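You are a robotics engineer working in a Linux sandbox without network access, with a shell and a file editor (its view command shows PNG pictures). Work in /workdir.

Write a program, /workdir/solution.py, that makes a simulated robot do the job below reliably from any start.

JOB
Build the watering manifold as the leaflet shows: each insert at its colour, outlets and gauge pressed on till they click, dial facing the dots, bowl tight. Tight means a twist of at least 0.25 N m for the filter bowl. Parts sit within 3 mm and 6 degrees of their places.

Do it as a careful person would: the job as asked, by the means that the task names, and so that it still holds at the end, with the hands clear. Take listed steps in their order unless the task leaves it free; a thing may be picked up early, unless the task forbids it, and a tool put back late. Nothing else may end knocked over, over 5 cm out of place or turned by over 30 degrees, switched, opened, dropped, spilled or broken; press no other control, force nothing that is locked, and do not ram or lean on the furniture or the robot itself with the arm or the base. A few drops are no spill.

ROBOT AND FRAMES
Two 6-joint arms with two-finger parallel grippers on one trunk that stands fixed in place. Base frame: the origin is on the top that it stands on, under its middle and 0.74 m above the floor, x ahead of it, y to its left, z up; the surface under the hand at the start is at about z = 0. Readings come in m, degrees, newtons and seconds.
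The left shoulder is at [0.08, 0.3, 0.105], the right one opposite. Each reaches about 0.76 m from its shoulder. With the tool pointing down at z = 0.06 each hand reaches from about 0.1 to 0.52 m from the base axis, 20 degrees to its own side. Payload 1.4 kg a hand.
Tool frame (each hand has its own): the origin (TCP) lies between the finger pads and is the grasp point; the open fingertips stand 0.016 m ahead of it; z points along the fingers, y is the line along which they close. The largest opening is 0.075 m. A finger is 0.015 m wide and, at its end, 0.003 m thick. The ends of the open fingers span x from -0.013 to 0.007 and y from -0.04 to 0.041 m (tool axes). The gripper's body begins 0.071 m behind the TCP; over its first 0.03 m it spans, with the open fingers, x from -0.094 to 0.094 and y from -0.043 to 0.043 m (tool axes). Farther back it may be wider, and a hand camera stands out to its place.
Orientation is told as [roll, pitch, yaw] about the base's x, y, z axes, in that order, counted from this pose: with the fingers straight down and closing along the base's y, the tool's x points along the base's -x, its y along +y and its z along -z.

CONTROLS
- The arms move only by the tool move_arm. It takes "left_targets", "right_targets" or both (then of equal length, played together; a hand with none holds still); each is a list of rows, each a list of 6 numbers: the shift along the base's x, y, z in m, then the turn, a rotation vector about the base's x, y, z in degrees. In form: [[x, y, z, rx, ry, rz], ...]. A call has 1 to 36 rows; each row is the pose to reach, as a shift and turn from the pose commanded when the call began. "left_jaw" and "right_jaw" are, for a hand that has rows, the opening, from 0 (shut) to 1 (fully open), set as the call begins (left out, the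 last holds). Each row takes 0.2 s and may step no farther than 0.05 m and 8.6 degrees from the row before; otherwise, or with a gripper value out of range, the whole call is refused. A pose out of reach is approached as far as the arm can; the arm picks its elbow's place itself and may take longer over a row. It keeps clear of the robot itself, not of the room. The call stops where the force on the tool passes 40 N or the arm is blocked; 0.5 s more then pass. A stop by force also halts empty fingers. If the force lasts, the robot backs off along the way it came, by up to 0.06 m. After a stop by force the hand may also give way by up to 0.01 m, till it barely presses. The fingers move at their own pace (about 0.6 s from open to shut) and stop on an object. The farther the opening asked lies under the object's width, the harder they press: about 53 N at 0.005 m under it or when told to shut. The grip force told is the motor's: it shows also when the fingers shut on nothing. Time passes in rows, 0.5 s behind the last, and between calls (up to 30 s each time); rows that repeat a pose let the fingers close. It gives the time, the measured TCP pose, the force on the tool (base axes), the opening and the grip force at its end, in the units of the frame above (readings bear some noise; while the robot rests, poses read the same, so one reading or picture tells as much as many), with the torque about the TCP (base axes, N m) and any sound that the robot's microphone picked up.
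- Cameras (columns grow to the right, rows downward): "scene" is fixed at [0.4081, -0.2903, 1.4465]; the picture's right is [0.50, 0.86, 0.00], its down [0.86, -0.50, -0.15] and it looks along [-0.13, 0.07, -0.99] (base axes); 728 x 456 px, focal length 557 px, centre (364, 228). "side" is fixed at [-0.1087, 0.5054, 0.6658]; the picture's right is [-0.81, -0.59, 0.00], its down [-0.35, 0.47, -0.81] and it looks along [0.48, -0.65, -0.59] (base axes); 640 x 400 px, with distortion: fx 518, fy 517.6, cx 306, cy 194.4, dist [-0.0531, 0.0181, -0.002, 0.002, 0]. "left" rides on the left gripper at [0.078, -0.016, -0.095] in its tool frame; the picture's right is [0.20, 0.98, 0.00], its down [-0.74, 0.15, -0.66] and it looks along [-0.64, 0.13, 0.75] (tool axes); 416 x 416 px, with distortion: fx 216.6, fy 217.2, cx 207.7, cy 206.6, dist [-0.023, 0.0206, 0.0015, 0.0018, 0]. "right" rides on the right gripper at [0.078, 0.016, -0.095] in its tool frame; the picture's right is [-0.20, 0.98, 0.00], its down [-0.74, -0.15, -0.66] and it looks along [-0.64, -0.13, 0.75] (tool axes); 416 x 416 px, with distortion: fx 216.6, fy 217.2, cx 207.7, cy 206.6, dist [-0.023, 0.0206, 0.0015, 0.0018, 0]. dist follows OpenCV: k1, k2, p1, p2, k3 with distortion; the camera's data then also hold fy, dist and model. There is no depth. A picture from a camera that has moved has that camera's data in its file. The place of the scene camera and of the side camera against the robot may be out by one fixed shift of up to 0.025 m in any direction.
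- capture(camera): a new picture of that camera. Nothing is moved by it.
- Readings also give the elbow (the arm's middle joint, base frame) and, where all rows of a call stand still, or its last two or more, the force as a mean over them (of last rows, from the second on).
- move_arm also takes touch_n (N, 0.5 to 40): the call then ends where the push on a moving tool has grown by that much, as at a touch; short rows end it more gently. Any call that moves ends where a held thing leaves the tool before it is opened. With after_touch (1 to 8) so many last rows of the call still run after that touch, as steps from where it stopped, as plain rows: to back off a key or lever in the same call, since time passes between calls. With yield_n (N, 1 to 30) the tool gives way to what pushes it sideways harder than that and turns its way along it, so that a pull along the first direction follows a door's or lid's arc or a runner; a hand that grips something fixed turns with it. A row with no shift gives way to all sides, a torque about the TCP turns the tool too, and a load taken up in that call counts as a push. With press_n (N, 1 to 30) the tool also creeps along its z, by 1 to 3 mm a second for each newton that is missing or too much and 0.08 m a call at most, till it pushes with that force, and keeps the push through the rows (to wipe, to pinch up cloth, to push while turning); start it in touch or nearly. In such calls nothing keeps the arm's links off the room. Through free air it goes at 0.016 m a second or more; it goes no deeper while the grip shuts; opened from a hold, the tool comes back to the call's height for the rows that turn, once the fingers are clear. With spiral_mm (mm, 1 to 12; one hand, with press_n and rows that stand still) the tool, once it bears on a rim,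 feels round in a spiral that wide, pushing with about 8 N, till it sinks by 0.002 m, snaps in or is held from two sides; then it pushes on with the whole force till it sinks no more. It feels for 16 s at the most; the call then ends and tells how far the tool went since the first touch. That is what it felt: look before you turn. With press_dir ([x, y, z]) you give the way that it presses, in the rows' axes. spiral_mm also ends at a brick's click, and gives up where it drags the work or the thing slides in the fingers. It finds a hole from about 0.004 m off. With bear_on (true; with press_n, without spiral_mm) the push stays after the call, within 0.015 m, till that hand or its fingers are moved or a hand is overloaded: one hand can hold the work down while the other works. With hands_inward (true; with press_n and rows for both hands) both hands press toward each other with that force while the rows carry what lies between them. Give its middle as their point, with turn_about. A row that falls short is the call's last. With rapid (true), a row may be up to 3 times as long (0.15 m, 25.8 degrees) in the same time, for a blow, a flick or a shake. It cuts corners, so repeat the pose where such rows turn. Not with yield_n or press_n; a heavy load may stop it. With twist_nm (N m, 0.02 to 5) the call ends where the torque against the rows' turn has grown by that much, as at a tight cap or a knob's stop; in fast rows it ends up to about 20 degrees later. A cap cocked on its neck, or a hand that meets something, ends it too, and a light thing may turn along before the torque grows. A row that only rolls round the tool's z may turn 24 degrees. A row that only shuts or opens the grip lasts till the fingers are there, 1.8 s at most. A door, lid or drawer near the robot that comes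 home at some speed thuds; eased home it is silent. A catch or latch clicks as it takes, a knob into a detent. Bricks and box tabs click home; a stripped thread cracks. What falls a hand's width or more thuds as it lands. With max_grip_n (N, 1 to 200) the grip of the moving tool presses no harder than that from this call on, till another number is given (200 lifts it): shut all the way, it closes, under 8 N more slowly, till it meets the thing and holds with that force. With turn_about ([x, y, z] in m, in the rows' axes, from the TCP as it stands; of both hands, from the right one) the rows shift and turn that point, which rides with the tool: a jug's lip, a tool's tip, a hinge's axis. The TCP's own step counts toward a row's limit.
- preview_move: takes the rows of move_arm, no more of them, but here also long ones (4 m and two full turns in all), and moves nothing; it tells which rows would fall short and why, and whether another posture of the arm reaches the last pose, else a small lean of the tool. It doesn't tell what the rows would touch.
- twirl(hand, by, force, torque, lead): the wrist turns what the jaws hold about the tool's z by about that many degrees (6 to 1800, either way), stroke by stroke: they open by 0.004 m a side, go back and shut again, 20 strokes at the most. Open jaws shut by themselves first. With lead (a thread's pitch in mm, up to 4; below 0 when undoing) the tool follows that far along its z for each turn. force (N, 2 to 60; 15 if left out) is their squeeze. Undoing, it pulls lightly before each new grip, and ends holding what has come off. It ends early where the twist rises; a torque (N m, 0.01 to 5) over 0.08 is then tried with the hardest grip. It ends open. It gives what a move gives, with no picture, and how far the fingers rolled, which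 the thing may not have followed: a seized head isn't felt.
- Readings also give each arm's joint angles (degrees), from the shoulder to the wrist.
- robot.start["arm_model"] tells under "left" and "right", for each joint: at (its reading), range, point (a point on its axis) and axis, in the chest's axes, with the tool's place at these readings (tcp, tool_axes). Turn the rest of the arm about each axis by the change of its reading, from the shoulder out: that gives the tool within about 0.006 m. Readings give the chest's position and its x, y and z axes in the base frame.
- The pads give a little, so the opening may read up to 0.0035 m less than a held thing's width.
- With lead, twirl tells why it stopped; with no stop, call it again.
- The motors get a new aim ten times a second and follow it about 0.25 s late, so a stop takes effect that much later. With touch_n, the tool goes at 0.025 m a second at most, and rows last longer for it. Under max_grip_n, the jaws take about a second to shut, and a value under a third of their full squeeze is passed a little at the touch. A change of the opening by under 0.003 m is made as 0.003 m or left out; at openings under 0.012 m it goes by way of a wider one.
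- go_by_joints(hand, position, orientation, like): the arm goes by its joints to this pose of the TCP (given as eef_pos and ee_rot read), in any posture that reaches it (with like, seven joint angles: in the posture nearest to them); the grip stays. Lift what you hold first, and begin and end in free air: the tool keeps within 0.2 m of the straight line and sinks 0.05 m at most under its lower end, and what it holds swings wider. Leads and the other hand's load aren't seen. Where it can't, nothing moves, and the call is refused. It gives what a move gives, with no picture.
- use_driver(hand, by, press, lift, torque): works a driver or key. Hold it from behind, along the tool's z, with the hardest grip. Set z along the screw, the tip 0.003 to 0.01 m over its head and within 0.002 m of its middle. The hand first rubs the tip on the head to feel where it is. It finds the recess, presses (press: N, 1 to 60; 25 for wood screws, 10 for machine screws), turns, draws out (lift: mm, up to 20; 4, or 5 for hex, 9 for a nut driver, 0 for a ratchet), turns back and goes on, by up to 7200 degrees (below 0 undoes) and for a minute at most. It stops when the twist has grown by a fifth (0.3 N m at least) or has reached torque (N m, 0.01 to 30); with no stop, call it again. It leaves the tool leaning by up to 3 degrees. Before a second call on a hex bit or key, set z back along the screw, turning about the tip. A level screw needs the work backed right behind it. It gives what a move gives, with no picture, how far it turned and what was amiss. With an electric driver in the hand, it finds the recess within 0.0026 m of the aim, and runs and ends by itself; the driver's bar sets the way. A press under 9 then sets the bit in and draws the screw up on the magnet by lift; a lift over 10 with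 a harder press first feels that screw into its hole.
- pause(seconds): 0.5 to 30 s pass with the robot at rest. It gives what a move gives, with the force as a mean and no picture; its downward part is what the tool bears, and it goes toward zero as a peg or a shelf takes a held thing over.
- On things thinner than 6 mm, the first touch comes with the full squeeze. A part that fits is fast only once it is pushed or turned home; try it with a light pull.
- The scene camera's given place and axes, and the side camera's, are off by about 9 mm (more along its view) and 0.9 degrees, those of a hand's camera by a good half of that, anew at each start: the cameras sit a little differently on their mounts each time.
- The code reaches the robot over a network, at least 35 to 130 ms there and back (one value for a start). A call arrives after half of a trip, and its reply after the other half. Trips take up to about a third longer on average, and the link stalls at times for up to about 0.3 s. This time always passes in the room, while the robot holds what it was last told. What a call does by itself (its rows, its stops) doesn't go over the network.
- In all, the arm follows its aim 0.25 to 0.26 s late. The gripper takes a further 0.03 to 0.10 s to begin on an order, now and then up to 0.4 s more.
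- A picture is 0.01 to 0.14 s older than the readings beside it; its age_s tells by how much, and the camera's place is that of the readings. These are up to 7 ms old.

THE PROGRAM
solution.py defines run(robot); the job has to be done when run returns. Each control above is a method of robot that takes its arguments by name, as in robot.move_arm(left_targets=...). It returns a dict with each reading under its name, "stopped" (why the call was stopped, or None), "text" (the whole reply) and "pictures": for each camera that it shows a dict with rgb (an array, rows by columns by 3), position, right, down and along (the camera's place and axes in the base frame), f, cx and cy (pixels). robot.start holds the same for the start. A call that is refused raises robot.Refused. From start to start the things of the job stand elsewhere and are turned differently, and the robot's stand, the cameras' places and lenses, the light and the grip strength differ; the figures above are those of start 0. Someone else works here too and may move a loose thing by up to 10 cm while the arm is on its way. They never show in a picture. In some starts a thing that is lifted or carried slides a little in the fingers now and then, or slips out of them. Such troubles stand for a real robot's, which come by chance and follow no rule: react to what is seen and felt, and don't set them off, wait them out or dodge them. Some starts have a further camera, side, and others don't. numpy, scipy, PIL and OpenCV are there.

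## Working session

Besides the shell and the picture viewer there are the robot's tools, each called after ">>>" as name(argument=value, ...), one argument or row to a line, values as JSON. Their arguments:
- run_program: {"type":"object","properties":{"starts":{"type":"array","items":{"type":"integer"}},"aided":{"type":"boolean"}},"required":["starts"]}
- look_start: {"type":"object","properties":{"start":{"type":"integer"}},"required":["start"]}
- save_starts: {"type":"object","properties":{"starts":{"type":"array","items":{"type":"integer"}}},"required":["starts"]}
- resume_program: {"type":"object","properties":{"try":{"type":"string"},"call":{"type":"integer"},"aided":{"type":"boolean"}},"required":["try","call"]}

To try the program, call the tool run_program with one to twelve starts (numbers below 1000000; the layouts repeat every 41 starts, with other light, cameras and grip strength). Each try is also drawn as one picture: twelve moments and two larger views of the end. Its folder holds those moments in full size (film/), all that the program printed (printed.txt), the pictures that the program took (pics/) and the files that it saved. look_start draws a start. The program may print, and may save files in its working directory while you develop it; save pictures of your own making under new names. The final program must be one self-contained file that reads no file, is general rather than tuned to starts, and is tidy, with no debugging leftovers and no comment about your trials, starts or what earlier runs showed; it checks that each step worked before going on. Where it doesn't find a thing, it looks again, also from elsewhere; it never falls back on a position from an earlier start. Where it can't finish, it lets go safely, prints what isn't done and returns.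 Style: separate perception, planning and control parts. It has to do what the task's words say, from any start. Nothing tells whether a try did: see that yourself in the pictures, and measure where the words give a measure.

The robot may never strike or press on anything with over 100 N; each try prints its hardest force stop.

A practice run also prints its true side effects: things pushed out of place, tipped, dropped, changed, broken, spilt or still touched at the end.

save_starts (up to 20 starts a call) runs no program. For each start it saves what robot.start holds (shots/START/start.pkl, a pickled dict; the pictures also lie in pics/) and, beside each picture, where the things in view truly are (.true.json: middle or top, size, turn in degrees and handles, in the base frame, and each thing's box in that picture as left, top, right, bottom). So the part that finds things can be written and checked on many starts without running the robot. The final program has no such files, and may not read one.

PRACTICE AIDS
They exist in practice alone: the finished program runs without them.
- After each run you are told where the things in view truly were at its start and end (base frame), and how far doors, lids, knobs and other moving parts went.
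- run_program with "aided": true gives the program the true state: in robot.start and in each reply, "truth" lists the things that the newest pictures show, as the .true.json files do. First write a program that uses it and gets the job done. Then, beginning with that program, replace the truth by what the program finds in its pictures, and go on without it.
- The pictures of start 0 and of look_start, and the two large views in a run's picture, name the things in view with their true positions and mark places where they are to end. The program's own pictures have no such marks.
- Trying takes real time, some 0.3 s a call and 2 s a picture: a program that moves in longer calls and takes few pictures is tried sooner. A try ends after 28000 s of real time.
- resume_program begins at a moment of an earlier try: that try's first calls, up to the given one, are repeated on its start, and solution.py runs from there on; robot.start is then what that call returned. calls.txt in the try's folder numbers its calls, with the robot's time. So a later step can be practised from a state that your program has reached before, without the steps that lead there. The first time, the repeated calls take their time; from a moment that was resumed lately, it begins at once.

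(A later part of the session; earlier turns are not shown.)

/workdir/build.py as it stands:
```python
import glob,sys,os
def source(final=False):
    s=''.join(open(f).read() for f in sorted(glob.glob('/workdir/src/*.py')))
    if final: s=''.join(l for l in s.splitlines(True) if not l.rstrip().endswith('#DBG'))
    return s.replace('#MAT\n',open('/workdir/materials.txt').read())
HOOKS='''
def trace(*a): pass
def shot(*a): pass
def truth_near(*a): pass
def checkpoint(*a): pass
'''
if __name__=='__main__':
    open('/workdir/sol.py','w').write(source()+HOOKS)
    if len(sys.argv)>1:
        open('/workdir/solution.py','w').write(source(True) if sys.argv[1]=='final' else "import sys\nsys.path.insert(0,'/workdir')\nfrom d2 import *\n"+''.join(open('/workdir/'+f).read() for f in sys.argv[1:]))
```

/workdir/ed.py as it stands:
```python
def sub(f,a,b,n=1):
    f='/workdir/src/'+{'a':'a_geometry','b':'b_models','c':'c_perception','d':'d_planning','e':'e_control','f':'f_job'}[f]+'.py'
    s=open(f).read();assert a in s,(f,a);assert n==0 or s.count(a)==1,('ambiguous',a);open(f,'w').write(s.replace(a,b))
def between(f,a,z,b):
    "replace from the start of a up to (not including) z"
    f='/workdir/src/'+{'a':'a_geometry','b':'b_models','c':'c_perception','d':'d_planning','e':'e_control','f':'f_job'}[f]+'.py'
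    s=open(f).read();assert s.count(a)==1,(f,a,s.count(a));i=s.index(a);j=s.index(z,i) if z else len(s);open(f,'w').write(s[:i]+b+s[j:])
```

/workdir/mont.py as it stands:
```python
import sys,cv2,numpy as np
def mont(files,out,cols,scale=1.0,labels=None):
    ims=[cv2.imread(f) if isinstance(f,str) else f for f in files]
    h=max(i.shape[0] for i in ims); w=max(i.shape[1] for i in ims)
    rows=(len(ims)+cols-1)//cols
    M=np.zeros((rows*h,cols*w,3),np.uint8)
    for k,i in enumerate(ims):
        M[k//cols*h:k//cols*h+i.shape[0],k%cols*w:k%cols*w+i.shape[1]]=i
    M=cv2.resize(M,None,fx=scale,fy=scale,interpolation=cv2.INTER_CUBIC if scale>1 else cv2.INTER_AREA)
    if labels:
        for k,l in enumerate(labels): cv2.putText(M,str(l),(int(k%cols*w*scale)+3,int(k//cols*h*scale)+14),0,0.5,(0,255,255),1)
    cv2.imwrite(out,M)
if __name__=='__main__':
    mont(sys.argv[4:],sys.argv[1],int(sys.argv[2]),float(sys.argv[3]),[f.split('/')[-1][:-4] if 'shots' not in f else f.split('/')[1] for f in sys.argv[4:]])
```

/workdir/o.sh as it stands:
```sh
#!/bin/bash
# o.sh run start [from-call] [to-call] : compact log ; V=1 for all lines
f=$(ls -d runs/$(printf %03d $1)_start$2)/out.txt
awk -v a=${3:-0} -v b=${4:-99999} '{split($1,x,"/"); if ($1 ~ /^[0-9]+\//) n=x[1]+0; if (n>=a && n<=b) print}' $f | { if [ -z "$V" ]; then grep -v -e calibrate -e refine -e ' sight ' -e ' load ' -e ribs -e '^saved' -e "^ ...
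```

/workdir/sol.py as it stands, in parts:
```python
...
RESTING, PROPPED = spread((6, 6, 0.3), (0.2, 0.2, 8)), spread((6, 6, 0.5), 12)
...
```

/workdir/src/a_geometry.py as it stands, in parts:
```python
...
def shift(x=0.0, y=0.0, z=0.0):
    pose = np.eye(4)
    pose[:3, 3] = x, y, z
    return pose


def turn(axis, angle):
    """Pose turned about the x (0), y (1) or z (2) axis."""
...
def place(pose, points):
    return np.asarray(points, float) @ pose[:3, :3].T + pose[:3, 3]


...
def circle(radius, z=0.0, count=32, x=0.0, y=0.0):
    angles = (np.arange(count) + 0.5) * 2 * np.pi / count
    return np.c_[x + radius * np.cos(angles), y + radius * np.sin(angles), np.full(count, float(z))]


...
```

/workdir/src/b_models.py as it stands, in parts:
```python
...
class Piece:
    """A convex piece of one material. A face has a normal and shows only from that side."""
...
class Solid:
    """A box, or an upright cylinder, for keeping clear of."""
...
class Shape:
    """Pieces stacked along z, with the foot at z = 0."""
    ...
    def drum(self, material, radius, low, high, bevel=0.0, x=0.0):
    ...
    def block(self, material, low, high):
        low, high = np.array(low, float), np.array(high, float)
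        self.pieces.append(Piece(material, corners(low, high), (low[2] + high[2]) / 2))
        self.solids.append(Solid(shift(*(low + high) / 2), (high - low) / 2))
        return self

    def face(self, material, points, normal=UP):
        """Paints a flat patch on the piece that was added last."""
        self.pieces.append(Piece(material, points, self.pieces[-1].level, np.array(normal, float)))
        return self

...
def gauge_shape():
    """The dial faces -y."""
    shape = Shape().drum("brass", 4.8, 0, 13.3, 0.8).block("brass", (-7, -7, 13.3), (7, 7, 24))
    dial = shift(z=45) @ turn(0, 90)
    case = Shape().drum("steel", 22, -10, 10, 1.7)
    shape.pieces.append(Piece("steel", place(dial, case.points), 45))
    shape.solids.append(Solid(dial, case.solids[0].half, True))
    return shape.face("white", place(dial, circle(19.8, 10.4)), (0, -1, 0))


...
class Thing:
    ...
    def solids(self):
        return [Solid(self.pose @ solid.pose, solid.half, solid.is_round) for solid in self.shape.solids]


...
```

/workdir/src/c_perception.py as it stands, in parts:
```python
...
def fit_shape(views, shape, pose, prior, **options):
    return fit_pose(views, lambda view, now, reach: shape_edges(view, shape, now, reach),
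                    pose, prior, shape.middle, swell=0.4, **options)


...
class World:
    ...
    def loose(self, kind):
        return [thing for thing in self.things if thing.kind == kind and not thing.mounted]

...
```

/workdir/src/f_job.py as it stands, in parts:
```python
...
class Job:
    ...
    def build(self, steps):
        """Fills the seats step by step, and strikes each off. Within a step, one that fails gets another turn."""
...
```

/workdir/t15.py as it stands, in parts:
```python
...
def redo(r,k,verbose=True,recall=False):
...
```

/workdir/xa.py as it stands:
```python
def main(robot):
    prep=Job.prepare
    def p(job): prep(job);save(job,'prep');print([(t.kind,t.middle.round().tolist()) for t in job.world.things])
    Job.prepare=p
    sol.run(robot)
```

```bash
cd /workdir && cat > t16.py <<'E'
from t15 import *
import itertools
cases=[]
for r,k in(('23:1',92),('23:1',96),('23:7',125),('23:7',127),('23:8',50),('23:9',120)):
    v,w=redo(r,k,False);cases.append((v,w.loose('gauge')[0].pose))
def gs(R,bev,dial,T=10):
    shape = Shape().drum("brass", 4.8, 0, 13.3, 0.8).block("brass", (-7, -7, 13.3), (7, 7, 24))
    d = shift(z=45) @ turn(0, 90)
    case = Shape().drum("steel", R, -T, T, bev)
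    shape.pieces.append(Piece("steel", place(d, case.points), 45))
    return shape.face("white", place(d, circle(dial, T+.4)), (0, -1, 0))
for R,bev,dial in itertools.product((22,21.6,21.2),(1.7,3),(19.8,19.4,19)):
    S=gs(R,bev,dial);print(R,bev,dial,np.array([fit_shape([v],S,p,RESTING,reaches=(4,3,2,2)).share for v,p in cases]))
E
python3 t16.py | grep -v -e '->'
```

```text
22 1.7 19.8 [0.72 0.45 0.51 0.54 0.63 0.79]
22 1.7 19.4 [0.67 0.47 0.51 0.54 0.63 0.79]
22 1.7 19 [0.61 0.42 0.51 0.54 0.63 0.79]
22 3 19.8 [0.73 0.48 0.54 0.57 0.65 0.77]
22 3 19.4 [0.72 0.51 0.54 0.57 0.65 0.77]
22 3 19 [0.63 0.45 0.54 0.57 0.65 0.77]
21.6 1.7 19.8 [0.72 0.59 0.54 0.59 0.57 0.71]
21.6 1.7 19.4 [0.76 0.59 0.54 0.59 0.57 0.71]
21.6 1.7 19 [0.61 0.53 0.54 0.59 0.57 0.71]
21.6 3 19.8 [0.72 0.59 0.59 0.56 0.55 0.73]
21.6 3 19.4 [0.77 0.62 0.59 0.56 0.55 0.73]
21.6 3 19 [0.62 0.54 0.59 0.56 0.55 0.73]
21.2 1.7 19.8 [0.77 0.62 0.68 0.81 0.57 0.75]
21.2 1.7 19.4 [0.75 0.61 0.68 0.81 0.57 0.75]
21.2 1.7 19 [0.73 0.58 0.68 0.81 0.57 0.75]
21.2 3 19.8 [0.79 0.6  0.71 0.81 0.58 0.71]
21.2 3 19.4 [0.76 0.67 0.71 0.81 0.58 0.71]
21.2 3 19 [0.74 0.61 0.71 0.81 0.58 0.71]
```

```bash
cd /workdir && python3 - <<'E'
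from ed import *
sub('b','''    case = Shape().drum("steel", 22, -10, 10, 1.7)
    shape.pieces.append(Piece("steel", place(dial, case.points), 45))
    shape.solids.append(Solid(dial, case.solids[0].half, True))
    return shape.face("white", place(dial, circle(19.8, 10.4)), (0, -1, 0))''','''    shape.pieces.append(Piece("steel", place(dial, Shape().drum("steel", 21.3, -10, 10, 2.5).points), 45))
    shape.solids.append(Solid(dial, np.array([22.0, 22, 10]), True))
    return shape.face("white", place(dial, circle(19.5, 10.4)), (0, -1, 0))''')
E
python3 build.py x0.py xa.py
```

```text
(no output)
```

>>> run_program(
  starts=[1,8,2,0],
  aided=true,
)

```text
start 1: the program ran to its end; ended at 1354 s after 1028 calls; force stops 0; side effects: none; picture: runs/026_start1/film.png
truly, at the start (base frame, m): blue flow insert middle [0.513, -0.472, 0.014], turned 49.0 degrees; yellow flow insert middle [0.496, -0.32, 0.014], turned -135.0 degrees; red flow insert middle [0.397, -0.519, 0.014], turned -115.0 degrees; white flow insert middle [0.492, -0.372, 0.014], turned 48.0 degrees; green flow insert middle [0.539, -0.399, 0.014], turned 149.0 degrees; filter screen middle [0.44, 0.058, 0.035], turned 151.0 degrees; seal ring middle [0.241, -0.057, 0.011], turned -85.0 degrees; barbed outlet middle [0.318, -0.57, 0.015], turned -53.0 degrees; barbed outlet middle [0.304, -0.639, 0.015], turned 57.0 degrees; barbed outlet middle [0.368, -0.584, 0.027], turned -93.0 degrees; barbed outlet middle [0.483, -0.651, 0.015], turned -102.0 degrees; barbed outlet middle [0.508, -0.546, 0.027], turned -123.0 degrees; filter bowl middle [0.474, 0.002, 0.025], turned 81.0 degrees; pressure gauge middle [0.491, -0.108, 0.01], turned 5.0 degrees; tool case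 middle [0.47, 0.22, 0.058], turned 179.0 degrees; insert strip middle [0.44, -0.44, 0.009], turned -90.0 degrees
truly, at the end (base frame, m): blue flow insert middle [0.342, -0.275, 0.058], turned 75.0 degrees; yellow flow insert middle [0.342, -0.325, 0.058], turned -133.0 degrees; red flow insert middle [0.342, -0.375, 0.058], turned -128.0 degrees; white flow insert middle [0.342, -0.425, 0.058], turned 32.0 degrees; green flow insert middle [0.342, -0.475, 0.058], turned 138.0 degrees; filter screen middle [0.342, -0.155, 0.077], turned 133.0 degrees; seal ring middle [0.342, -0.155, 0.045], turned -119.0 degrees; barbed outlet middle [0.342, -0.425, 0.069], turned 121.0 degrees; barbed outlet middle [0.342, -0.475, 0.069], turned 175.0 degrees; barbed outlet middle [0.342, -0.275, 0.069], turned -40.0 degrees; barbed outlet middle [0.342, -0.375, 0.069], turned -148.0 degrees; barbed outlet middle [0.342, -0.325, 0.069], turned -75.0 degrees; filter bowl middle [0.342, -0.155, 0.087], turned 130.0 degrees; pressure gauge middle [0.342, -0.22, 0.08], turned -25.0 degrees; tool case middle [0.47, 0.22, 0.058], turned 179.0 degrees; insert strip middle [0.44, -0.44, 0.009], turned -90.0 degrees

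start 8: the program ran to its end; ended at 243 s after 177 calls; force stops 0; side effects: none; picture: runs/026_start8/film.png
truly, at the start (base frame, m): blue flow insert middle [0.506, -0.457, 0.014], turned 30.0 degrees; yellow flow insert middle [0.531, -0.251, 0.014], turned 38.0 degrees; red flow insert middle [0.486, -0.554, 0.014], turned -111.0 degrees; white flow insert middle [0.437, -0.437, 0.02], turned -89.0 degrees; green flow insert middle [0.532, -0.295, 0.014], turned -48.0 degrees; filter screen middle [0.501, -0.366, 0.035], turned 119.0 degrees; seal ring middle [0.426, 0.025, 0.011], turned -91.0 degrees; barbed outlet middle [0.291, -0.555, 0.015], turned -145.0 degrees; barbed outlet middle [0.199, -0.63, 0.015], turned 6.0 degrees; barbed outlet middle [0.281, -0.634, 0.027], turned -107.0 degrees; barbed outlet middle [0.383, -0.651, 0.015], turned 146.0 degrees; barbed outlet middle [0.452, -0.61, 0.027], turned -76.0 degrees; filter bowl middle [0.425, -0.062, 0.025], turned -178.0 degrees; pressure gauge middle [0.393, -0.267, 0.034], turned 43.0 degrees; tool case middle [0.47, 0.22, 0.058], turned 179.0 degrees; ring rest middle [0.426, 0.025, 0.006], turned -91.0 degrees
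truly, at the end (base frame, m): blue flow insert middle [0.342, -0.275, 0.058], turned 48.0 degrees; yellow flow insert middle [0.342, -0.325, 0.058], turned -53.0 degrees; red flow insert middle [0.342, -0.375, 0.058], turned -92.0 degrees; white flow insert middle [0.437, -0.437, 0.02], turned -89.0 degrees; green flow insert middle [0.532, -0.295, 0.014], turned -48.0 degrees; filter screen middle [0.501, -0.366, 0.035], turned 119.0 degrees; seal ring middle [0.426, 0.025, 0.011], turned -91.0 degrees; barbed outlet middle [0.291, -0.555, 0.015], turned -145.0 degrees; barbed outlet middle [0.199, -0.63, 0.015], turned 6.0 degrees; barbed outlet middle [0.226, -0.679, 0.027], turned -111.0 degrees; barbed outlet middle [0.383, -0.651, 0.015], turned 146.0 degrees; barbed outlet middle [0.452, -0.61, 0.027], turned -76.0 degrees; filter bowl middle [0.425, -0.062, 0.025], turned -178.0 degrees; pressure gauge middle [0.393, -0.267, 0.034], turned 43.0 degrees; insert strip middle [0.437, -0.437, 0.009], turned -89.0 degrees; leaflet middle [0.696, -0.244, 0.133], turned -89.0 degrees

start 2: the program ran to its end; ended at 1314 s after 948 calls; force stops 0; side effects: none; picture: runs/026_start2/film.png
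truly, at the start (base frame, m): blue flow insert middle [0.532, -0.516, 0.014], turned 53.0 degrees; yellow flow insert middle [0.503, -0.275, 0.014], turned 163.0 degrees; red flow insert middle [0.431, -0.588, 0.014], turned 25.0 degrees; white flow insert middle [0.393, -0.546, 0.014], turned 28.0 degrees; green flow insert middle [0.508, -0.435, 0.014], turned -160.0 degrees; filter screen middle [0.2, -0.161, 0.035], turned 29.0 degrees; seal ring middle [0.462, -0.001, 0.011], turned -99.0 degrees; barbed outlet middle [0.248, -0.516, 0.027], turned -75.0 degrees; barbed outlet middle [0.241, -0.62, 0.015], turned -56.0 degrees; barbed outlet middle [0.347, -0.539, 0.016], turned -84.0 degrees; barbed outlet middle [0.407, -0.648, 0.015], turned 45.0 degrees; barbed outlet middle [0.54, -0.576, 0.015], turned -98.0 degrees; filter bowl middle [0.435, -0.091, 0.025], turned 150.0 degrees; pressure gauge middle [0.406, -0.264, 0.01], turned 21.0 degrees; tool case middle [0.47, 0.22, 0.058], turned 179.0 degrees; insert strip middle [0.44, -0.44, 0.009], turned -90.0 degrees
truly, at the end (base frame, m): blue flow insert middle [0.342, -0.275, 0.058], turned 77.0 degrees; yellow flow insert middle [0.342, -0.325, 0.058], turned 155.0 degrees; red flow insert middle [0.342, -0.375, 0.058], turned 48.0 degrees; white flow insert middle [0.342, -0.425, 0.058], turned 17.0 degrees; green flow insert middle [0.342, -0.475, 0.058], turned -164.0 degrees; filter screen middle [0.342, -0.155, 0.077], turned 15.0 degrees; seal ring middle [0.342, -0.156, 0.045], turned 131.0 degrees; barbed outlet middle [0.342, -0.275, 0.069], turned -30.0 degrees; barbed outlet middle [0.342, -0.375, 0.069], turned -151.0 degrees; barbed outlet middle [0.342, -0.475, 0.069], turned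 -138.0 degrees; barbed outlet middle [0.342, -0.325, 0.069], turned -122.0 degrees; barbed outlet middle [0.342, -0.425, 0.069], turned -166.0 degrees; filter bowl middle [0.342, -0.155, 0.087], turned 147.0 degrees; pressure gauge middle [0.406, -0.264, 0.01], turned 21.0 degrees; tool case middle [0.47, 0.22, 0.058], turned 179.0 degrees; insert strip middle [0.44, -0.44, 0.009], turned -90.0 degrees

start 0: the program ran to its end; ended at 599 s after 519 calls; force stops 0; side effects: drip outlet is still touched; picture: runs/026_start0/film.png
truly, at the start (base frame, m): blue flow insert middle [0.432, -0.365, 0.02], turned -90.0 degrees; yellow flow insert middle [0.518, -0.254, 0.014], turned 13.0 degrees; red flow insert middle [0.453, -0.489, 0.014], turned 77.0 degrees; white flow insert middle [0.432, -0.323, 0.02], turned -90.0 degrees; green flow insert middle [0.403, -0.165, 0.014], turned 73.0 degrees; filter screen middle [0.502, -0.349, 0.035], turned 130.0 degrees; seal ring middle [0.202, 0.08, 0.011], turned -89.0 degrees; barbed outlet middle [0.233, -0.508, 0.015], turned -166.0 degrees; barbed outlet middle [0.224, -0.609, 0.015], turned 95.0 degrees; barbed outlet middle [0.359, -0.513, 0.027], turned -76.0 degrees; barbed outlet middle [0.307, -0.606, 0.015], turned -39.0 degrees; barbed outlet middle [0.566, -0.497, 0.015], turned 163.0 degrees; filter bowl middle [0.499, -0.01, 0.025], turned -72.0 degrees; pressure gauge middle [0.577, -0.207, 0.017], turned 86.0 degrees; tool case middle [0.47, 0.32, 0.058], turned 179.0 degrees; insert strip middle [0.432, -0.323, 0.009], turned -90.0 degrees
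truly, at the end (base frame, m): blue flow insert middle [0.342, -0.175, 0.058], turned 13.0 degrees; yellow flow insert middle [0.342, -0.225, 0.058], turned 19.0 degrees; red flow insert middle [0.342, -0.275, 0.058], turned 110.0 degrees; white flow insert middle [0.342, -0.325, 0.058], turned -127.0 degrees; green flow insert middle [0.342, -0.375, 0.058], turned 50.0 degrees; filter screen middle [0.502, -0.349, 0.035], turned 130.0 degrees; seal ring middle [0.202, 0.08, 0.011], turned -89.0 degrees; barbed outlet middle [0.342, -0.225, 0.069], turned -120.0 degrees; barbed outlet middle [0.341, -0.325, 0.069], turned -154.0 degrees; barbed outlet middle [0.342, -0.175, 0.069], turned -7.0 degrees; barbed outlet middle [0.342, -0.275, 0.069], turned -90.0 degrees; barbed outlet middle [0.566, -0.497, 0.015], turned 163.0 degrees; filter bowl middle [0.499, -0.01, 0.025], turned -72.0 degrees; pressure gauge middle [0.577, -0.207, 0.017], turned 86.0 degrees; insert strip middle [0.432, -0.323, 0.009], turned -90.0 degrees; tool case middle [0.47, 0.32, 0.058], turned 179.0 degrees
```

```bash
cd /workdir; for s in 8 0; do echo "#### $s"; ./o.sh 26 $s | tail -22; done; for s in 1 2; do echo "#### $s"; grep -a -e ===== -e SETBACK -e END -e Error runs/026_start$s/out.txt | tr '\n' ';'; done
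```

```text
#### 8
 ~~~~^^^^^^^
 File "solution.py", line 48, in main
 sol.run(robot)
 ~~~~~~~^^^^^^^
 File "/workdir/sol.py", line 2472, in run
 job.build(steps)
 ~~~~~~~~~^^^^^^^
 File "/workdir/sol.py", line 2456, in build
 if seat in seats and self.load is None and self.fill(seat):
 ~~~~~~~~~^^^^^^
 File "/workdir/sol.py", line 2435, in fill
 if self.advance(seat):
 ~~~~~~~~~~~~^^^^^^
 File "/workdir/sol.py", line 2395, in advance
 part = self.begun if known else self.inspect(*reversed(self.choose(seat)))
 ~~~~~~~~~~~~^^^^^^^^^^^^^^^^^^^^^^^^^^^^^^
 File "/workdir/sol.py", line 2164, in inspect
 self.world.phantoms += [part] * (part.grain > SHARP)
 ~~~~~~~^~~~~~~~~~~~~~~~~~~~~~
TypeError: can't multiply sequence by non-int of type 'numpy.bool'

END 177 243.3 32.600302515
#### 0
502/585s SETBACK the right arm was stopped: out of reach
 # 503 move_arm {'right hand out of reach, approached as far as the arm can': "row 1 (row 1: the arm would meet the robot's body; short by 0.025 m and 0.0 degrees)"}
503/585s deliver 5.63 ((r -60 0))
 # 504 move_arm {'right hand out of reach, approached as far as the arm can': "row 1 (row 1: the arm would meet the robot's body; short by 0.034 m and 0.0 degrees)"}
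outlet at the white dot: the right arm was stopped: out of reach
504/586s SETBACK the right arm was stopped: out of reach
 # 505 move_arm {'right hand out of reach, approached as far as the arm can': "row 1 (row 1: the arm would meet the robot's body; short by 0.026 m and 0.0 degrees)"}
 # 506 move_arm {'right hand out of reach, approached as far as the arm can': "row 1 (row 1: the arm would meet the robot's body; short by 0.033 m and 0.0 degrees)"}
 # 507 move_arm {'right hand out of reach, approached as far as the arm can': "row 1 (row 1: the arm would meet the robot's body; short by 0.025 m and 0.0 degrees)"}
 # 508 move_arm {'right hand out of reach, approached as far as the arm can': "row 1 (row 1: the arm would meet the robot's body; short by 0.034 m and 0.0 degrees)"}
 # 509 move_arm {'right hand out of reach, approached as far as the arm can': "row 1 (row 1: the arm would meet the robot's body; short by 0.026 m and 0.0 degrees)"}
 # 510 move_arm {'right hand out of reach, approached as far as the arm can': "row 1 (row 1: the arm would meet the robot's body; short by 0.033 m and 0.0 degrees)"}
 # 511 move_arm {'right hand out of reach, approached as far as the arm can': "row 1 (row 1: the arm would meet the robot's body; short by 0.028 m and 0.0 degrees)"}
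 # 512 move_arm {'right hand out of reach, approached as far as the arm can': "row 1 (row 1: the arm would meet the robot's body; short by 0.031 m and 0.0 degrees)"}
 # 513 move_arm {'right hand out of reach, approached as far as the arm can': "row 1 (row 1: the arm would meet the robot's body; short by 0.027 m and 0.0 degrees)"}
 # 514 move_arm {'right hand out of reach, approached as far as the arm can': "row 1 (row 1: the arm would meet the robot's body; short by 0.033 m and 0.0 degrees)"}
 # 515 move_arm {'right hand out of reach, approached as far as the arm can': "row 1 (row 1: the arm would meet the robot's body; short by 0.028 m and 0.0 degrees)"}
 # 516 move_arm {'right hand out of reach, approached as far as the arm can': "row 1 (row 1: the arm would meet the robot's body; short by 0.032 m and 0.0 degrees)"}
 # 517 move_arm {'right hand out of reach, approached as far as the arm can': "row 1 (row 1: the arm would meet the robot's body; short by 0.027 m and 0.0 degrees)"}
 # 518 move_arm {'right hand out of reach, approached as far as the arm can': "row 1 (row 1: the arm would meet the robot's body; short by 0.033 m and 0.0 degrees)"}
Not done: outlet at the white dot, outlet at the green dot, seal ring, filter screen, filter bowl, gauge
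END 519 599.2 67.745908066
#### 1
31/55s ===== blue insert;81/111s ===== yellow insert;127/160s ===== red insert;170/206s ===== white insert;215/253s ===== green insert;262/304s ===== outlet at the blue dot;306/356s ===== outlet at the yellow dot;356/414s ===== outlet at the red dot;432/503s ===== outlet at the white dot;479/565s ===== outlet at the green dot;532/633s ===== seal ring;565/667s ===== filter screen;615/719s ===== filter bowl;789/966s ===== gauge;853/1047s SETBACK the right arm was stopped: out of reach;950/1234s SETBACK there is no place to look from;955/1241s SETBACK there is no place to look from;959/1247s SETBACK there is no place to look from;964/1255s SETBACK there is no place to look from;969/1262s SETBACK there is no place to look from;973/1268s SETBACK there is no place to look from;978/1276s SETBACK there is no place to look from;982/1282s SETBACK there is no place to look from;983/1283s ===== gauge;987/1289s SETBACK there is no place to look from;991/1295s SETBACK there is no place to look from;995/1302s SETBACK there is no place to look from;999/1308s SETBACK there is no place to look from;1004/1315s SETBACK there is no place to look from;1008/1322s SETBACK there is no place to look from;1012/1328s SETBACK there is no place to look from;1016/1334s SETBACK there is no place to look from;1020/1341s SETBACK there is no place to look from;1025/1348s SETBACK there is no place to look from;END 1028 1354.2 138.957810883;#### 2
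31/56s ===== blue insert;81/115s ===== yellow insert;122/164s ===== red insert;165/215s ===== white insert;208/266s ===== green insert;247/313s ===== outlet at the blue dot;287/362s ===== outlet at the yellow dot;320/414s SETBACK the right arm was stopped: stopped in row 3 (right hand): the arm was blocked; the commanded pose is now the measured one;348/442s SETBACK the right arm was stopped: stopped in row 3 (right hand): the arm was blocked; the commanded pose is now the measured one;376/470s SETBACK the right arm was stopped: stopped in row 3 (right hand): the arm was blocked; the commanded pose is now the measured one;446/561s ===== outlet at the red dot;496/627s ===== outlet at the white dot;530/680s SETBACK the right arm was stopped: stopped in row 3 (right hand): the arm was blocked; the commanded pose is now the measured one;562/712s ===== outlet at the green dot;638/810s ===== seal ring;670/853s ===== filter screen;710/895s ===== filter bowl;856/1119s ===== gauge;860/1126s SETBACK the hand can't get at it;864/1135s SETBACK the hand can't get at it;868/1144s SETBACK the hand can't get at it;873/1153s SETBACK the hand can't get at it;878/1163s SETBACK the hand can't get at it;883/1173s SETBACK the hand can't get at it;888/1183s SETBACK the hand can't get at it;892/1192s SETBACK the hand can't get at it;897/1202s SETBACK the hand can't get at it;902/1212s SETBACK the hand can't get at it;903/1216s ===== gauge;906/1221s SETBACK the hand can't get at it;910/1230s SETBACK the hand can't get at it;914/1239s SETBACK the hand can't get at it;918/1248s SETBACK the hand can't get at it;922/1257s SETBACK the hand can't get at it;927/1267s SETBACK the hand can't get at it;931/1276s SETBACK the hand can't get at it;936/1286s SETBACK the hand can't get at it;941/1296s SETBACK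 the hand can't get at it;945/1305s SETBACK the hand can't get at it;END 948 1313.5 182.5044402;
```

```bash
cd /workdir && echo "#### 0"; ./o.sh 26 0 405 503 | cut -c1-190; echo "#### 2"; V=1 ./o.sh 26 2 296 350 | grep -v refine
```

```text
#### 0
405/473s lowered [-0.9 0.7 9.4] [-1.2 -1.2 3.7]
408/477s push 16 [3.8 -0.1 -5.] 1.79 [1.3 -1 18.2]
 # 409 move_arm {'heard': 'snap'}
409/478s push 22 [4.2 -0.1 -6.4] 1.86 [-2.7 2.9 25.1]
418/488s verify outlet at the red dot [-0.1 0.1 -2.2 -0.2 -0.7 0.9] 109 0.924 ((insert [342 -275 58.] 1 110) (outlet [342 -275 69.] 0 -90))
418/488s ===== outlet at the white dot
422/499s fetch [230.6 -616.1 14.8] 89.9 9.85 ((r -90 90) (r -58 0)) [25 0 10.] 43
427/508s pregrasp [-0.8 -0.8 -0.4 0.1 -0.1 -0.] 97 0.808
434/514s gripped 28.7 [0 0.8 1 -0.1 0 0.1] [-1.1 1.8 0.2]
437/517s deliver 9.77 ((r -91 90) (r -58 0))
446/530s set down [-1.4 -0.1 -0.5 0 0.2 -0.1] [-0.4 -1.6 4.]
448/532s fetch [90 -520 14.8] 90 5.59 ((r -58 0)) [24.4 0 25.9] 43
452/537s pregrasp [-1.8 -0.6 -0.9 0 -0.2 0.5] 55 0.41
460/545s gripped 28.3 [-0.1 0 0.9 -0.1 -0.1 0.2] [-0.8 -0.2 -0.5]
463/547s deliver 5.6 ((r -60 0))
484/569s lowered [0 1.1 1.2] [-4.2 -0.5 7.]
487/573s push 16 [1 -4.1 -8.4] 1.22 [-0.5 1.5 18.4]
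 # 488 move_arm {'right hand out of reach, approached as far as the arm can': "row 1 (row 1: the arm would meet the robot's body; short by 0.009 m and 2.0 degrees)"}
outlet at the white dot: the right arm was stopped: out of reach
488/574s SETBACK the right arm was stopped: out of reach
 # 489 move_arm {'right hand out of reach, approached as far as the arm can': "row 1 (row 1: the arm would meet the robot's body; short by 0.026 m and 0.0 degrees)"}
489/574s deliver 5.63 ((r -60 0))
 # 490 move_arm {'right hand out of reach, approached as far as the arm can': "row 1 (row 1: the arm would meet the robot's body; short by 0.034 m and 0.0 degrees)"}
outlet at the white dot: the right arm was stopped: out of reach
490/575s SETBACK the right arm was stopped: out of reach
 # 491 move_arm {'right hand out of reach, approached as far as the arm can': "row 1 (row 1: the arm would meet the robot's body; short by 0.027 m and 0.0 degrees)"}
491/576s deliver 5.63 ((r -60 0))
 # 492 move_arm {'right hand out of reach, approached as far as the arm can': "row 1 (row 1: the arm would meet the robot's body; short by 0.032 m and 0.0 degrees)"}
outlet at the white dot: the right arm was stopped: out of reach
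492/577s SETBACK the right arm was stopped: out of reach
 # 493 move_arm {'right hand out of reach, approached as far as the arm can': "row 1 (row 1: the arm would meet the robot's body; short by 0.028 m and 0.0 degrees)"}
493/577s deliver 5.63 ((r -60 0))
 # 494 move_arm {'right hand out of reach, approached as far as the arm can': "row 1 (row 1: the arm would meet the robot's body; short by 0.032 m and 0.0 degrees)"}
outlet at the white dot: the right arm was stopped: out of reach
494/578s SETBACK the right arm was stopped: out of reach
 # 495 move_arm {'right hand out of reach, approached as far as the arm can': "row 1 (row 1: the arm would meet the robot's body; short by 0.027 m and 0.0 degrees)"}
495/579s deliver 5.63 ((r -60 0))
 # 496 move_arm {'right hand out of reach, approached as far as the arm can': "row 1 (row 1: the arm would meet the robot's body; short by 0.034 m and 0.0 degrees)"}
outlet at the white dot: the right arm was stopped: out of reach
496/580s SETBACK the right arm was stopped: out of reach
 # 497 move_arm {'right hand out of reach, approached as far as the arm can': "row 1 (row 1: the arm would meet the robot's body; short by 0.026 m and 0.0 degrees)"}
497/581s deliver 5.63 ((r -60 0))
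 # 498 move_arm {'right hand out of reach, approached as far as the arm can': "row 1 (row 1: the arm would meet the robot's body; short by 0.033 m and 0.0 degrees)"}
outlet at the white dot: the right arm was stopped: out of reach
498/582s SETBACK the right arm was stopped: out of reach
 # 499 move_arm {'right hand out of reach, approached as far as the arm can': "row 1 (row 1: the arm would meet the robot's body; short by 0.026 m and 0.0 degrees)"}
499/582s deliver 5.63 ((r -60 0))
 # 500 move_arm {'right hand out of reach, approached as far as the arm can': "row 1 (row 1: the arm would meet the robot's body; short by 0.032 m and 0.0 degrees)"}
outlet at the white dot: the right arm was stopped: out of reach
500/583s SETBACK the right arm was stopped: out of reach
 # 501 move_arm {'right hand out of reach, approached as far as the arm can': "row 1 (row 1: the arm would meet the robot's body; short by 0.026 m and 0.0 degrees)"}
501/584s deliver 5.63 ((r -60 0))
 # 502 move_arm {'right hand out of reach, approached as far as the arm can': "row 1 (row 1: the arm would meet the robot's body; short by 0.036 m and 0.0 degrees)"}
outlet at the white dot: the right arm was stopped: out of reach
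502/585s SETBACK the right arm was stopped: out of reach
 # 503 move_arm {'right hand out of reach, approached as far as the arm can': "row 1 (row 1: the arm would meet the robot's body; short by 0.025 m and 0.0 degrees)"}
503/585s deliver 5.63 ((r -60 0))
 # 504 move_arm {'right hand out of reach, approached as far as the arm can': "row 1 (row 1: the arm would meet the robot's body; short by 0.034 m and 0.0 degrees)"}
outlet at the white dot: the right arm was stopped: out of reach
#### 2
297/386s gripped 28.4 [-0.2 0.5 1.6 -0.2 0.1 0.] [1.1 -1.8 1.8]
300/389s load [1.1 -0.2 -0.6 -0.6 0.9 1.] 104 0.591 28.4
300/389s deliver 5.38 ((r -59 0))
303/396s load [1.4 -0.3 -0.8 -0.4 1.3 0.6] 110 0.625 28.1
303/396s sight (42 0.553 [1.1 0.2 -0.1 0.1 -0.1 0.3])
307/400s load [1.5 -0.3 -0.9 -0.3 1.9 0.6] 109 0.623 28.1
307/400s sight None
311/403s load [1.5 -0.3 -0.9 -0.2 1.8 0.6] 111 0.631 28.1
311/403s sight None
311/403s aligned [-0.4 -0.1 -0.4 -0.1 0 -0.1]
317/410s lowered [0 -0.4 11.3] [-2.4 1.4 4.3]
318/411s push 5 [-0.4 -1.3 7.2] 0.242 [3.9 0.2 2.]
319/412s push 10 [-1.1 -3.9 -0.5] 0.913 [8 -0.5 4.7]
 # 320 move_arm {'stopped': 'stopped in row 3 (right hand): the arm was blocked; the commanded pose is now the measured one', 'right hand out of reach, approached as far 
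outlet at the yellow dot: the right arm was stopped: stopped in row 3 (right hand): the arm was blocked; the commanded pose is now the measured one
320/414s SETBACK the right arm was stopped: stopped in row 3 (right hand): the arm was blocked; the commanded pose is now the measured one
321/415s deliver 5.4 ((r -60 0))
325/419s load [1.5 -0.3 -0.9 -0.1 0.1 0.4] 113 0.638 28.1
325/419s sight None
328/422s load [1.5 -0.3 -1 -0.1 0.2 0.4] 115 0.646 28.1
328/422s sight None
335/427s load [1.6 -0.3 -1 -0.2 0.2 0.4] 118 0.663 28.1
335/427s sight None
339/431s aligned [0.3 0.3 0.5 0 0.1 -0.]
345/438s lowered [-0.5 2.1 11.9] [-5.5 -1 8.1]
346/439s push 5 [-0.6 -0.3 3.7] 1.24 [3.2 -1.5 0.8]
347/440s push 10 [-2.1 -1.9 -3.6] 2.23 [4.8 -2.3 7.3]
 # 348 move_arm {'stopped': 'stopped in row 3 (right hand): the arm was blocked; the commanded pose is now the measured one'}
outlet at the yellow dot: the right arm was stopped: stopped in row 3 (right hand): the arm was blocked; the commanded pose is now the measured one
348/442s SETBACK the right arm was stopped: stopped in row 3 (right hand): the arm was blocked; the commanded pose is now the measured one
349/443s deliver 5.29 ((r -58 0))
```

```bash
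cd /workdir && ./o.sh 26 1 615 955 | cut -c1-190 | awk '/turn/{printf "%s/%s ", $3,$4; next}{print}'
```

```text
615/719s verify filter screen [-0.5 0 -0.7 -0.3 0.2 -0.6] 72 0.774 ((screen [342 -155 77.] 0 133) (ring [342 -155 45.] 0 -119))
615/719s ===== filter bowl
618/724s fetch [458.5 4.7 25.1] 90.1 11 ((r -110 90) (r -50 0) (r 0 0)) [47.9 0 -7.8] 62
622/731s pregrasp [2.9 -0.1 0.7 0 0.5 0.3] 168 0.848
628/738s gripped 47.7 [0 0.6 -0.5 -0.3 0.1 -0.1] [3.4 2.5 2.8]
631/740s deliver 10.9 ((r -110 90) (r -50 0) (r 0 0))
641/755s set down [0.3 0.3 -0.4 -0.1 -0.1 -0.1] [-0.3 -0.5 2.3]
643/758s fetch [150 -520 25.4] 90 6.69 ((r -50 0) (r 0 0)) [38.8 0 43.4] 62
647/763s pregrasp [1.1 2.4 -2 0.1 -0.1 0.1] 153 0.884
650/767s gripped 47.5 [-0.5 -0.2 -0.9 0.4 0.2 -0.] [-0.6 -1.8 1.7]
653/770s deliver 6.58 ((r -52 0) (r 0 0))
664/784s set down [-0.3 -5.5 -1.9 -1.4 0.1 -0.3] [-0.7 0.5 0.1]
666/786s fetch [70 -600 38.5] 8.54e-07 3.05 ((r 0 0)) [-9 0 31.] 62
670/791s pregrasp [0.3 -1.8 -0.9 -0.5 0.1 0.3] 155 0.871
673/795s gripped 49.1 [-0.2 -0.4 0.7 -0.1 0.2 0.2] [0.2 0.8 0.3]
676/797s deliver 2.93 ((r 0 0))
704/828s lowered [-0.3 0.7 8.1] [2.7 1.9 6.1]
707/829s fastened True [0 0.7 8.]
234/-0.05 194/0.07 154/0.03 114/0.06 74.1/0.03 34.1/0.05 18.1/0.1 234/-0.02 194/0.06 154/0.07 114/0.08 74.1/0.04 34.1/0.05 18.1/0.07 234/-0.02 194/0.04 154/0.1 114/0.04 74.1/0.09 34.1/0.07 18.1/0.12 234/-0.01 194/0.04 154/0.06 114/0.07 74.1/0.09 34.1/0.07 18.1/0.07 234/-0.08 194/0.07 154/0.09 114/0.09 74.1/0.05 34.1/0.01 18.1/0.06 234/-0.01 194/0.28 193/0.4 191/0.37 190/0.29 188/0.25 187/0.45 185/0.58 789/966s verify filter bowl [0 0.1 -0.3 0.1 -0.1 -3.7] 154 0.885 ((screen [342 -155 77.] 0 133) (ring [342 -155 45.] 0 -119) (bowl [342 -155 87.] 0 130))
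789/966s ===== gauge
792/972s dial 0.938 0.071268804
792/972s fetch [478 -106.6 10.3] 89.8 10.7 ((r -110 90) (r -58 0)) [41.3 0 -5.4] 57
797/980s pregrasp [0.5 1.2 0.6 -0.5 -0.3 0.1] 125 0.616
803/986s gripped 42.7 [-0.5 0.2 0.1 -0.1 0.5 -0.7] [2.6 1.5 0.4]
807/990s deliver 10.3 ((r -109 90) (r -58 0))
816/1007s set down [-0.8 2 -0.3 0.4 0.5 -0.9] [-1.2 1.2 -1.1]
818/1009s fetch [150 -520 10.2] 90 6.16 ((r -58 0)) [39.2 0 36.3] 57
822/1014s pregrasp [0.5 4.3 1.4 -0.5 0.5 -1.] 130 0.607
827/1019s gripped 42.5 [-0.4 -0.4 1.9 0 0.3 0.1] [-0.8 -0.8 1.9]
830/1022s deliver 5.51 ((r -58 0))
849/1043s lowered [1 1.2 12.4] [0.6 0 1.1]
852/1046s push 16 [-2.3 -11.2 -6.4] 3.99 [0.3 0.3 13.5]
 # 853 move_arm {'right hand out of reach, approached as far as the arm can': "row 1 (row 1: the arm would meet the robot's body; short by 0.011 m and 2.0 degrees)"}
gauge: the right arm was stopped: out of reach
853/1047s SETBACK the right arm was stopped: out of reach
 # 854 move_arm {'stopped': 'stopped in row 2 (right hand): the held thing left the tool; the commanded pose is now the measured one'}
863/1066s dial -0.811 0.017152237
863/1066s dial -0.569 0.028801527
863/1066s dial -0.459 0.019185588
863/1066s dial -0.816 0.018435784
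863/1066s dial -0.587 0.0051781316
863/1066s dial -0.808 0.001706446
863/1066s dial -0.58 0.006344608
863/1066s dial -0.811 0.017152237
863/1066s dial -0.569 0.028801527
863/1066s dial -0.459 0.019185588
863/1066s dial -0.816 0.018435784
863/1066s dial -0.587 0.0051781316
863/1066s dial -0.808 0.001706446
863/1066s dial -0.58 0.006344608
866/1071s dial -0.632 0.06467163
866/1071s dial -0.472 0.04740302
866/1071s dial -0.692 0.05626219
866/1071s dial -0.718 0.012071014
866/1071s dial -0.538 0.0052056797
866/1071s dial -0.578 0.00235032
866/1071s dial -0.571 0.009366064
866/1071s dial -0.632 0.06467163
866/1071s dial -0.472 0.04740302
866/1071s dial -0.692 0.05626219
866/1071s dial -0.718 0.012071014
866/1071s dial -0.538 0.0052056797
866/1071s dial -0.578 0.00235032
866/1071s dial -0.571 0.009366064
869/1077s dial -0.823 0.0022360007
869/1077s dial -0.493 0.010480266
869/1077s dial -0.823 0.0022360007
869/1077s dial -0.493 0.010480266
876/1091s dial -0.886 0.023035564
876/1091s dial -0.886 0.023035564
904/1149s dial -0.719 0.007778546
904/1149s dial -0.719 0.007778546
950/1234s dial -0.974 0.007592307
950/1234s dial -0.974 0.007592307
gauge: there is no place to look from
950/1234s SETBACK there is no place to look from
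gauge: there is no place to look from
955/1241s SETBACK there is no place to look from
```

```bash
cd /workdir && python3 - <<'E'
from d2 import *
L=pickle.load(open('runs/026_start0/calls.pkl','rb'))
for i in(486,487,488,489):
    n,kw,r=L[i];print(i+1,n,np.array(kw['right_targets'])[-1]*[1e3,1e3,1e3,1,1,1],r['right_eef_pos'],r['right_ee_rot'],r['right_contact_force'],r['right_joint angles'])
print(L[487][2]['text'][:900])
L=pickle.load(open('runs/026_start2/calls.pkl','rb'))
for i in(317,318,319,320):
    n,kw,r=L[i];print(i+1,n,np.array(kw['right_targets'])[-1]*[1e3,1e3,1e3,1,1,1],r['right_eef_pos'],r['right_ee_rot'],r['right_contact_force'],r['right_joint angles'])
print(L[319][2]['text'][:700])
E
grep -a -e "search\|survey" -c runs/026_start1/out.txt; ls runs/026_start1/p*search*.jpg runs/026_start2/p*inspect_gauge.jpg | head -40 | tr '\n' ' '; ./o.sh 26 8 150 | head -20
```

```text
487 move_arm [-33.26   8.   -25.21   2.06   8.96  -1.23] [0.3307, -0.3246, 0.061] [12.6, -57.3, 2.6] [-0.5, 1.5, 18.4] [-22.5, -31.3, 0.0, 158.0, 2.2, 56.9, -15.9]
488 move_arm [-35.87   9.27 -19.25   1.86   8.84  -0.76] [0.3302, -0.3246, 0.0604] [12.6, -57.2, 2.6] [-1.5, 1.1, 18.7] [-22.5, -31.2, 0.0, 158.1, 2.2, 56.9, -15.9]
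489 move_arm [ 1.94  1.37 53.19 -0.25 -0.59  0.21] [0.3303, -0.3246, 0.0605] [12.6, -57.2, 2.6] [0.0, 1.2, 17.7] [-22.5, -31.2, 0.0, 158.1, 2.3, 56.9, -15.9]
490 move_arm [ 3.53  1.93 40.44 -0.26 -0.52  0.8 ] [0.3303, -0.3246, 0.0606] [12.6, -57.2, 2.6] [0.2, 1.2, 18.0] [-22.5, -31.2, 0.0, 158.1, 2.3, 56.9, -15.9]
t: 573.5
left_eef_pos: [0.2109, 0.3556, 0.2298]
left_ee_rot: [0.3, -29.9, 19.8]
left_contact_force: [0.1, 0.1, -0.8]
left_ft_torque: [-0.03, 0.01, 0.0]
left_opening: 0.0749
left_grasp_force: 0.0
left_joint angles: [-20.0, -35.0, 0.0, 105.3, 79.8, 90.2, -0.2]
left_elbow: [-0.0629, 0.255, 0.3211]
right_eef_pos: [0.3302, -0.3246, 0.0604]
right_ee_rot: [12.6, -57.2, 2.6]
right_contact_force: [-1.5, 1.1, 18.7]
right_ft_torque: [-0.1, -0.11, -0.1]
right_opening: 0.0283
right_grasp_force: 53.4
right_joint angles: [-22.5, -31.2, 0.0, 158.1, 2.2, 56.9, -15.9]
right_elbow: [-0.0481, -0.2548, 0.331]
right hand out of reach, approached as far as the arm can: row 1 (row 1: the arm would meet the robot's body; short by 0.009 m and 2.0 degrees)
right joints allow a turn about the tool's z of: [140.0, -80.0]
chest position: [0.0001, 0.0001, 0.1051]
chest axes: [[1.0, 0.0, 0.0002], [0.0, 1.0, -0.0002], [
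318 move_arm [-26.48   1.97 -30.35   0.8    8.49  -0.16] [0.3378, -0.3234, 0.0713] [-5.1, -56.7, 5.5] [3.9, 0.2, 2.0] [-6.8, -36.9, 0.0, 158.3, 1.9, 84.8, -6.8]
319 move_arm [-30.27   2.76 -30.     0.9    8.3   -0.35] [0.3355, -0.3221, 0.0638] [-4.7, -55.9, 5.4] [8.0, -0.5, 4.7] [-6.7, -36.2, 0.0, 159.2, 1.1, 84.7, -6.8]
320 move_arm [-41.22   4.61 -31.08   0.97  10.11  -0.01] [0.3379, -0.3226, 0.0649] [-5.7, -56.9, 6.5] [-7.4, -0.6, 5.4] [-6.7, -36.3, 0.0, 159.8, -0.4, 84.7, -7.2]
321 move_arm [ 1.84  0.06 54.78 -0.09 -0.73 -0.02] [0.3364, -0.321, 0.1103] [-4.8, -55.5, 5.7] [0.2, -0.1, -2.0] [-6.3, -39.1, 0.0, 149.1, 14.5, 84.9, -6.8]
t: 413.9
left_eef_pos: [0.2106, 0.3549, 0.2306]
left_ee_rot: [-0.1, -30.1, 20.2]
left_contact_force: [0.0, -0.7, -0.4]
left_ft_torque: [-0.02, 0.0, 0.01]
left_opening: 0.0749
left_grasp_force: 0.1
left_joint angles: [-20.0, -35.2, 0.0, 105.3, 79.8, 90.0, 0.1]
left_elbow: [-0.0641, 0.255, 0.3211]
right_eef_pos: [0.3379, -0.3226, 0.0649]
right_ee_rot: [-5.7, -56.9, 6.5]
right_contact_force: [-7.4, -0.6, 5.4]
right_ft_torque: [-0.04, 0.24, 0.05]
right_opening: 0.0281
right_grasp_force: 58.5
right_joint angles: [-6.7, -36.3, 0.0, 159.8, -0.4, 84.7, -7.2]
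right_elbow: [-0.075, -0.2841, 0.318]
right hand out of reach, approached as far as the arm can: row 3 (row 3: the arm would meet the robot's b
0
runs/026_start1/p124_search_gauge.jpg runs/026_start1/p125_search_gauge.jpg runs/026_start1/p126_search_gauge.jpg runs/026_start1/p127_search_gauge.jpg runs/026_start1/p128_search_gauge.jpg runs/026_start1/p129_search_gauge.jpg runs/026_start1/p130_search_gauge.jpg runs/026_start1/p131_search_gauge.jpg runs/026_start1/p132_search_gauge.jpg runs/026_start1/p133_search_gauge.jpg runs/026_start1/p134_search_gauge.jpg runs/026_start1/p135_search_gauge.jpg runs/026_start1/p136_search_gauge.jpg runs/026_start1/p137_search_gauge.jpg runs/026_start1/p138_search_gauge.jpg runs/026_start1/p139_search_gauge.jpg runs/026_start1/p140_search_gauge.jpg runs/026_start1/p141_search_gauge.jpg runs/026_start1/p142_search_gauge.jpg runs/026_start2/p125_inspect_gauge.jpg runs/026_start2/p126_inspect_gauge.jpg runs/026_start2/p127_inspect_gauge.jpg runs/026_start2/p128_inspect_gauge.jpg runs/026_start2/p129_inspect_gauge.jpg runs/026_start2/p130_inspect_gauge.jpg runs/026_start2/p131_inspect_gauge.jpg runs/026_start2/p132_inspect_gauge.jpg runs/026_start2/p133_inspect_gauge.jpg runs/026_start2/p134_inspect_gauge.jpg runs/026_start2/p135_inspect_gauge.jpg runs/026_start2/p136_inspect_gauge.jpg runs/026_start2/p137_inspect_gauge.jpg runs/026_start2/p138_inspect_gauge.jpg runs/026_start2/p139_inspect_gauge.jpg runs/026_start2/p140_inspect_gauge.jpg runs/026_start2/p141_inspect_gauge.jpg runs/026_start2/p142_inspect_gauge.jpg runs/026_start2/p143_inspect_gauge.jpg runs/026_start2/p144_inspect_gauge.jpg 152/207s lowered [-0.1 0.6 8.4] [1.5 -0.4 6.6]
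155/211s push 16 [0.7 -0.7 0.3] 0.244 [0.7 0.2 16.8]
156/212s push 22 [0.5 -1.2 -4.1] 0.552 [0 0.3 21.8]
160/215s fastened True [2.1 4.2 -1.3]
165/220s verify red insert [0.2 0 -0.6 0.2 -0.1 -2.1] 46 0.92 ((insert [342 -375 58.] 0 -92))
165/220s ===== white insert
white insert: the hand can't get at it
169/226s SETBACK the hand can't get at it
Traceback (most recent call last):
 File "solution.py", line 40, in run
 try: main(robot)
 ~~~~^^^^^^^
 File "solution.py", line 48, in main
 sol.run(robot)
 ~~~~~~~^^^^^^^
 File "/workdir/sol.py", line 2472, in run
 job.build(steps)
 ~~~~~~~~~^^^^^^^
 File "/workdir/sol.py", line 2456, in build
 if seat in seats and self.load is None and self.fill(seat):
```

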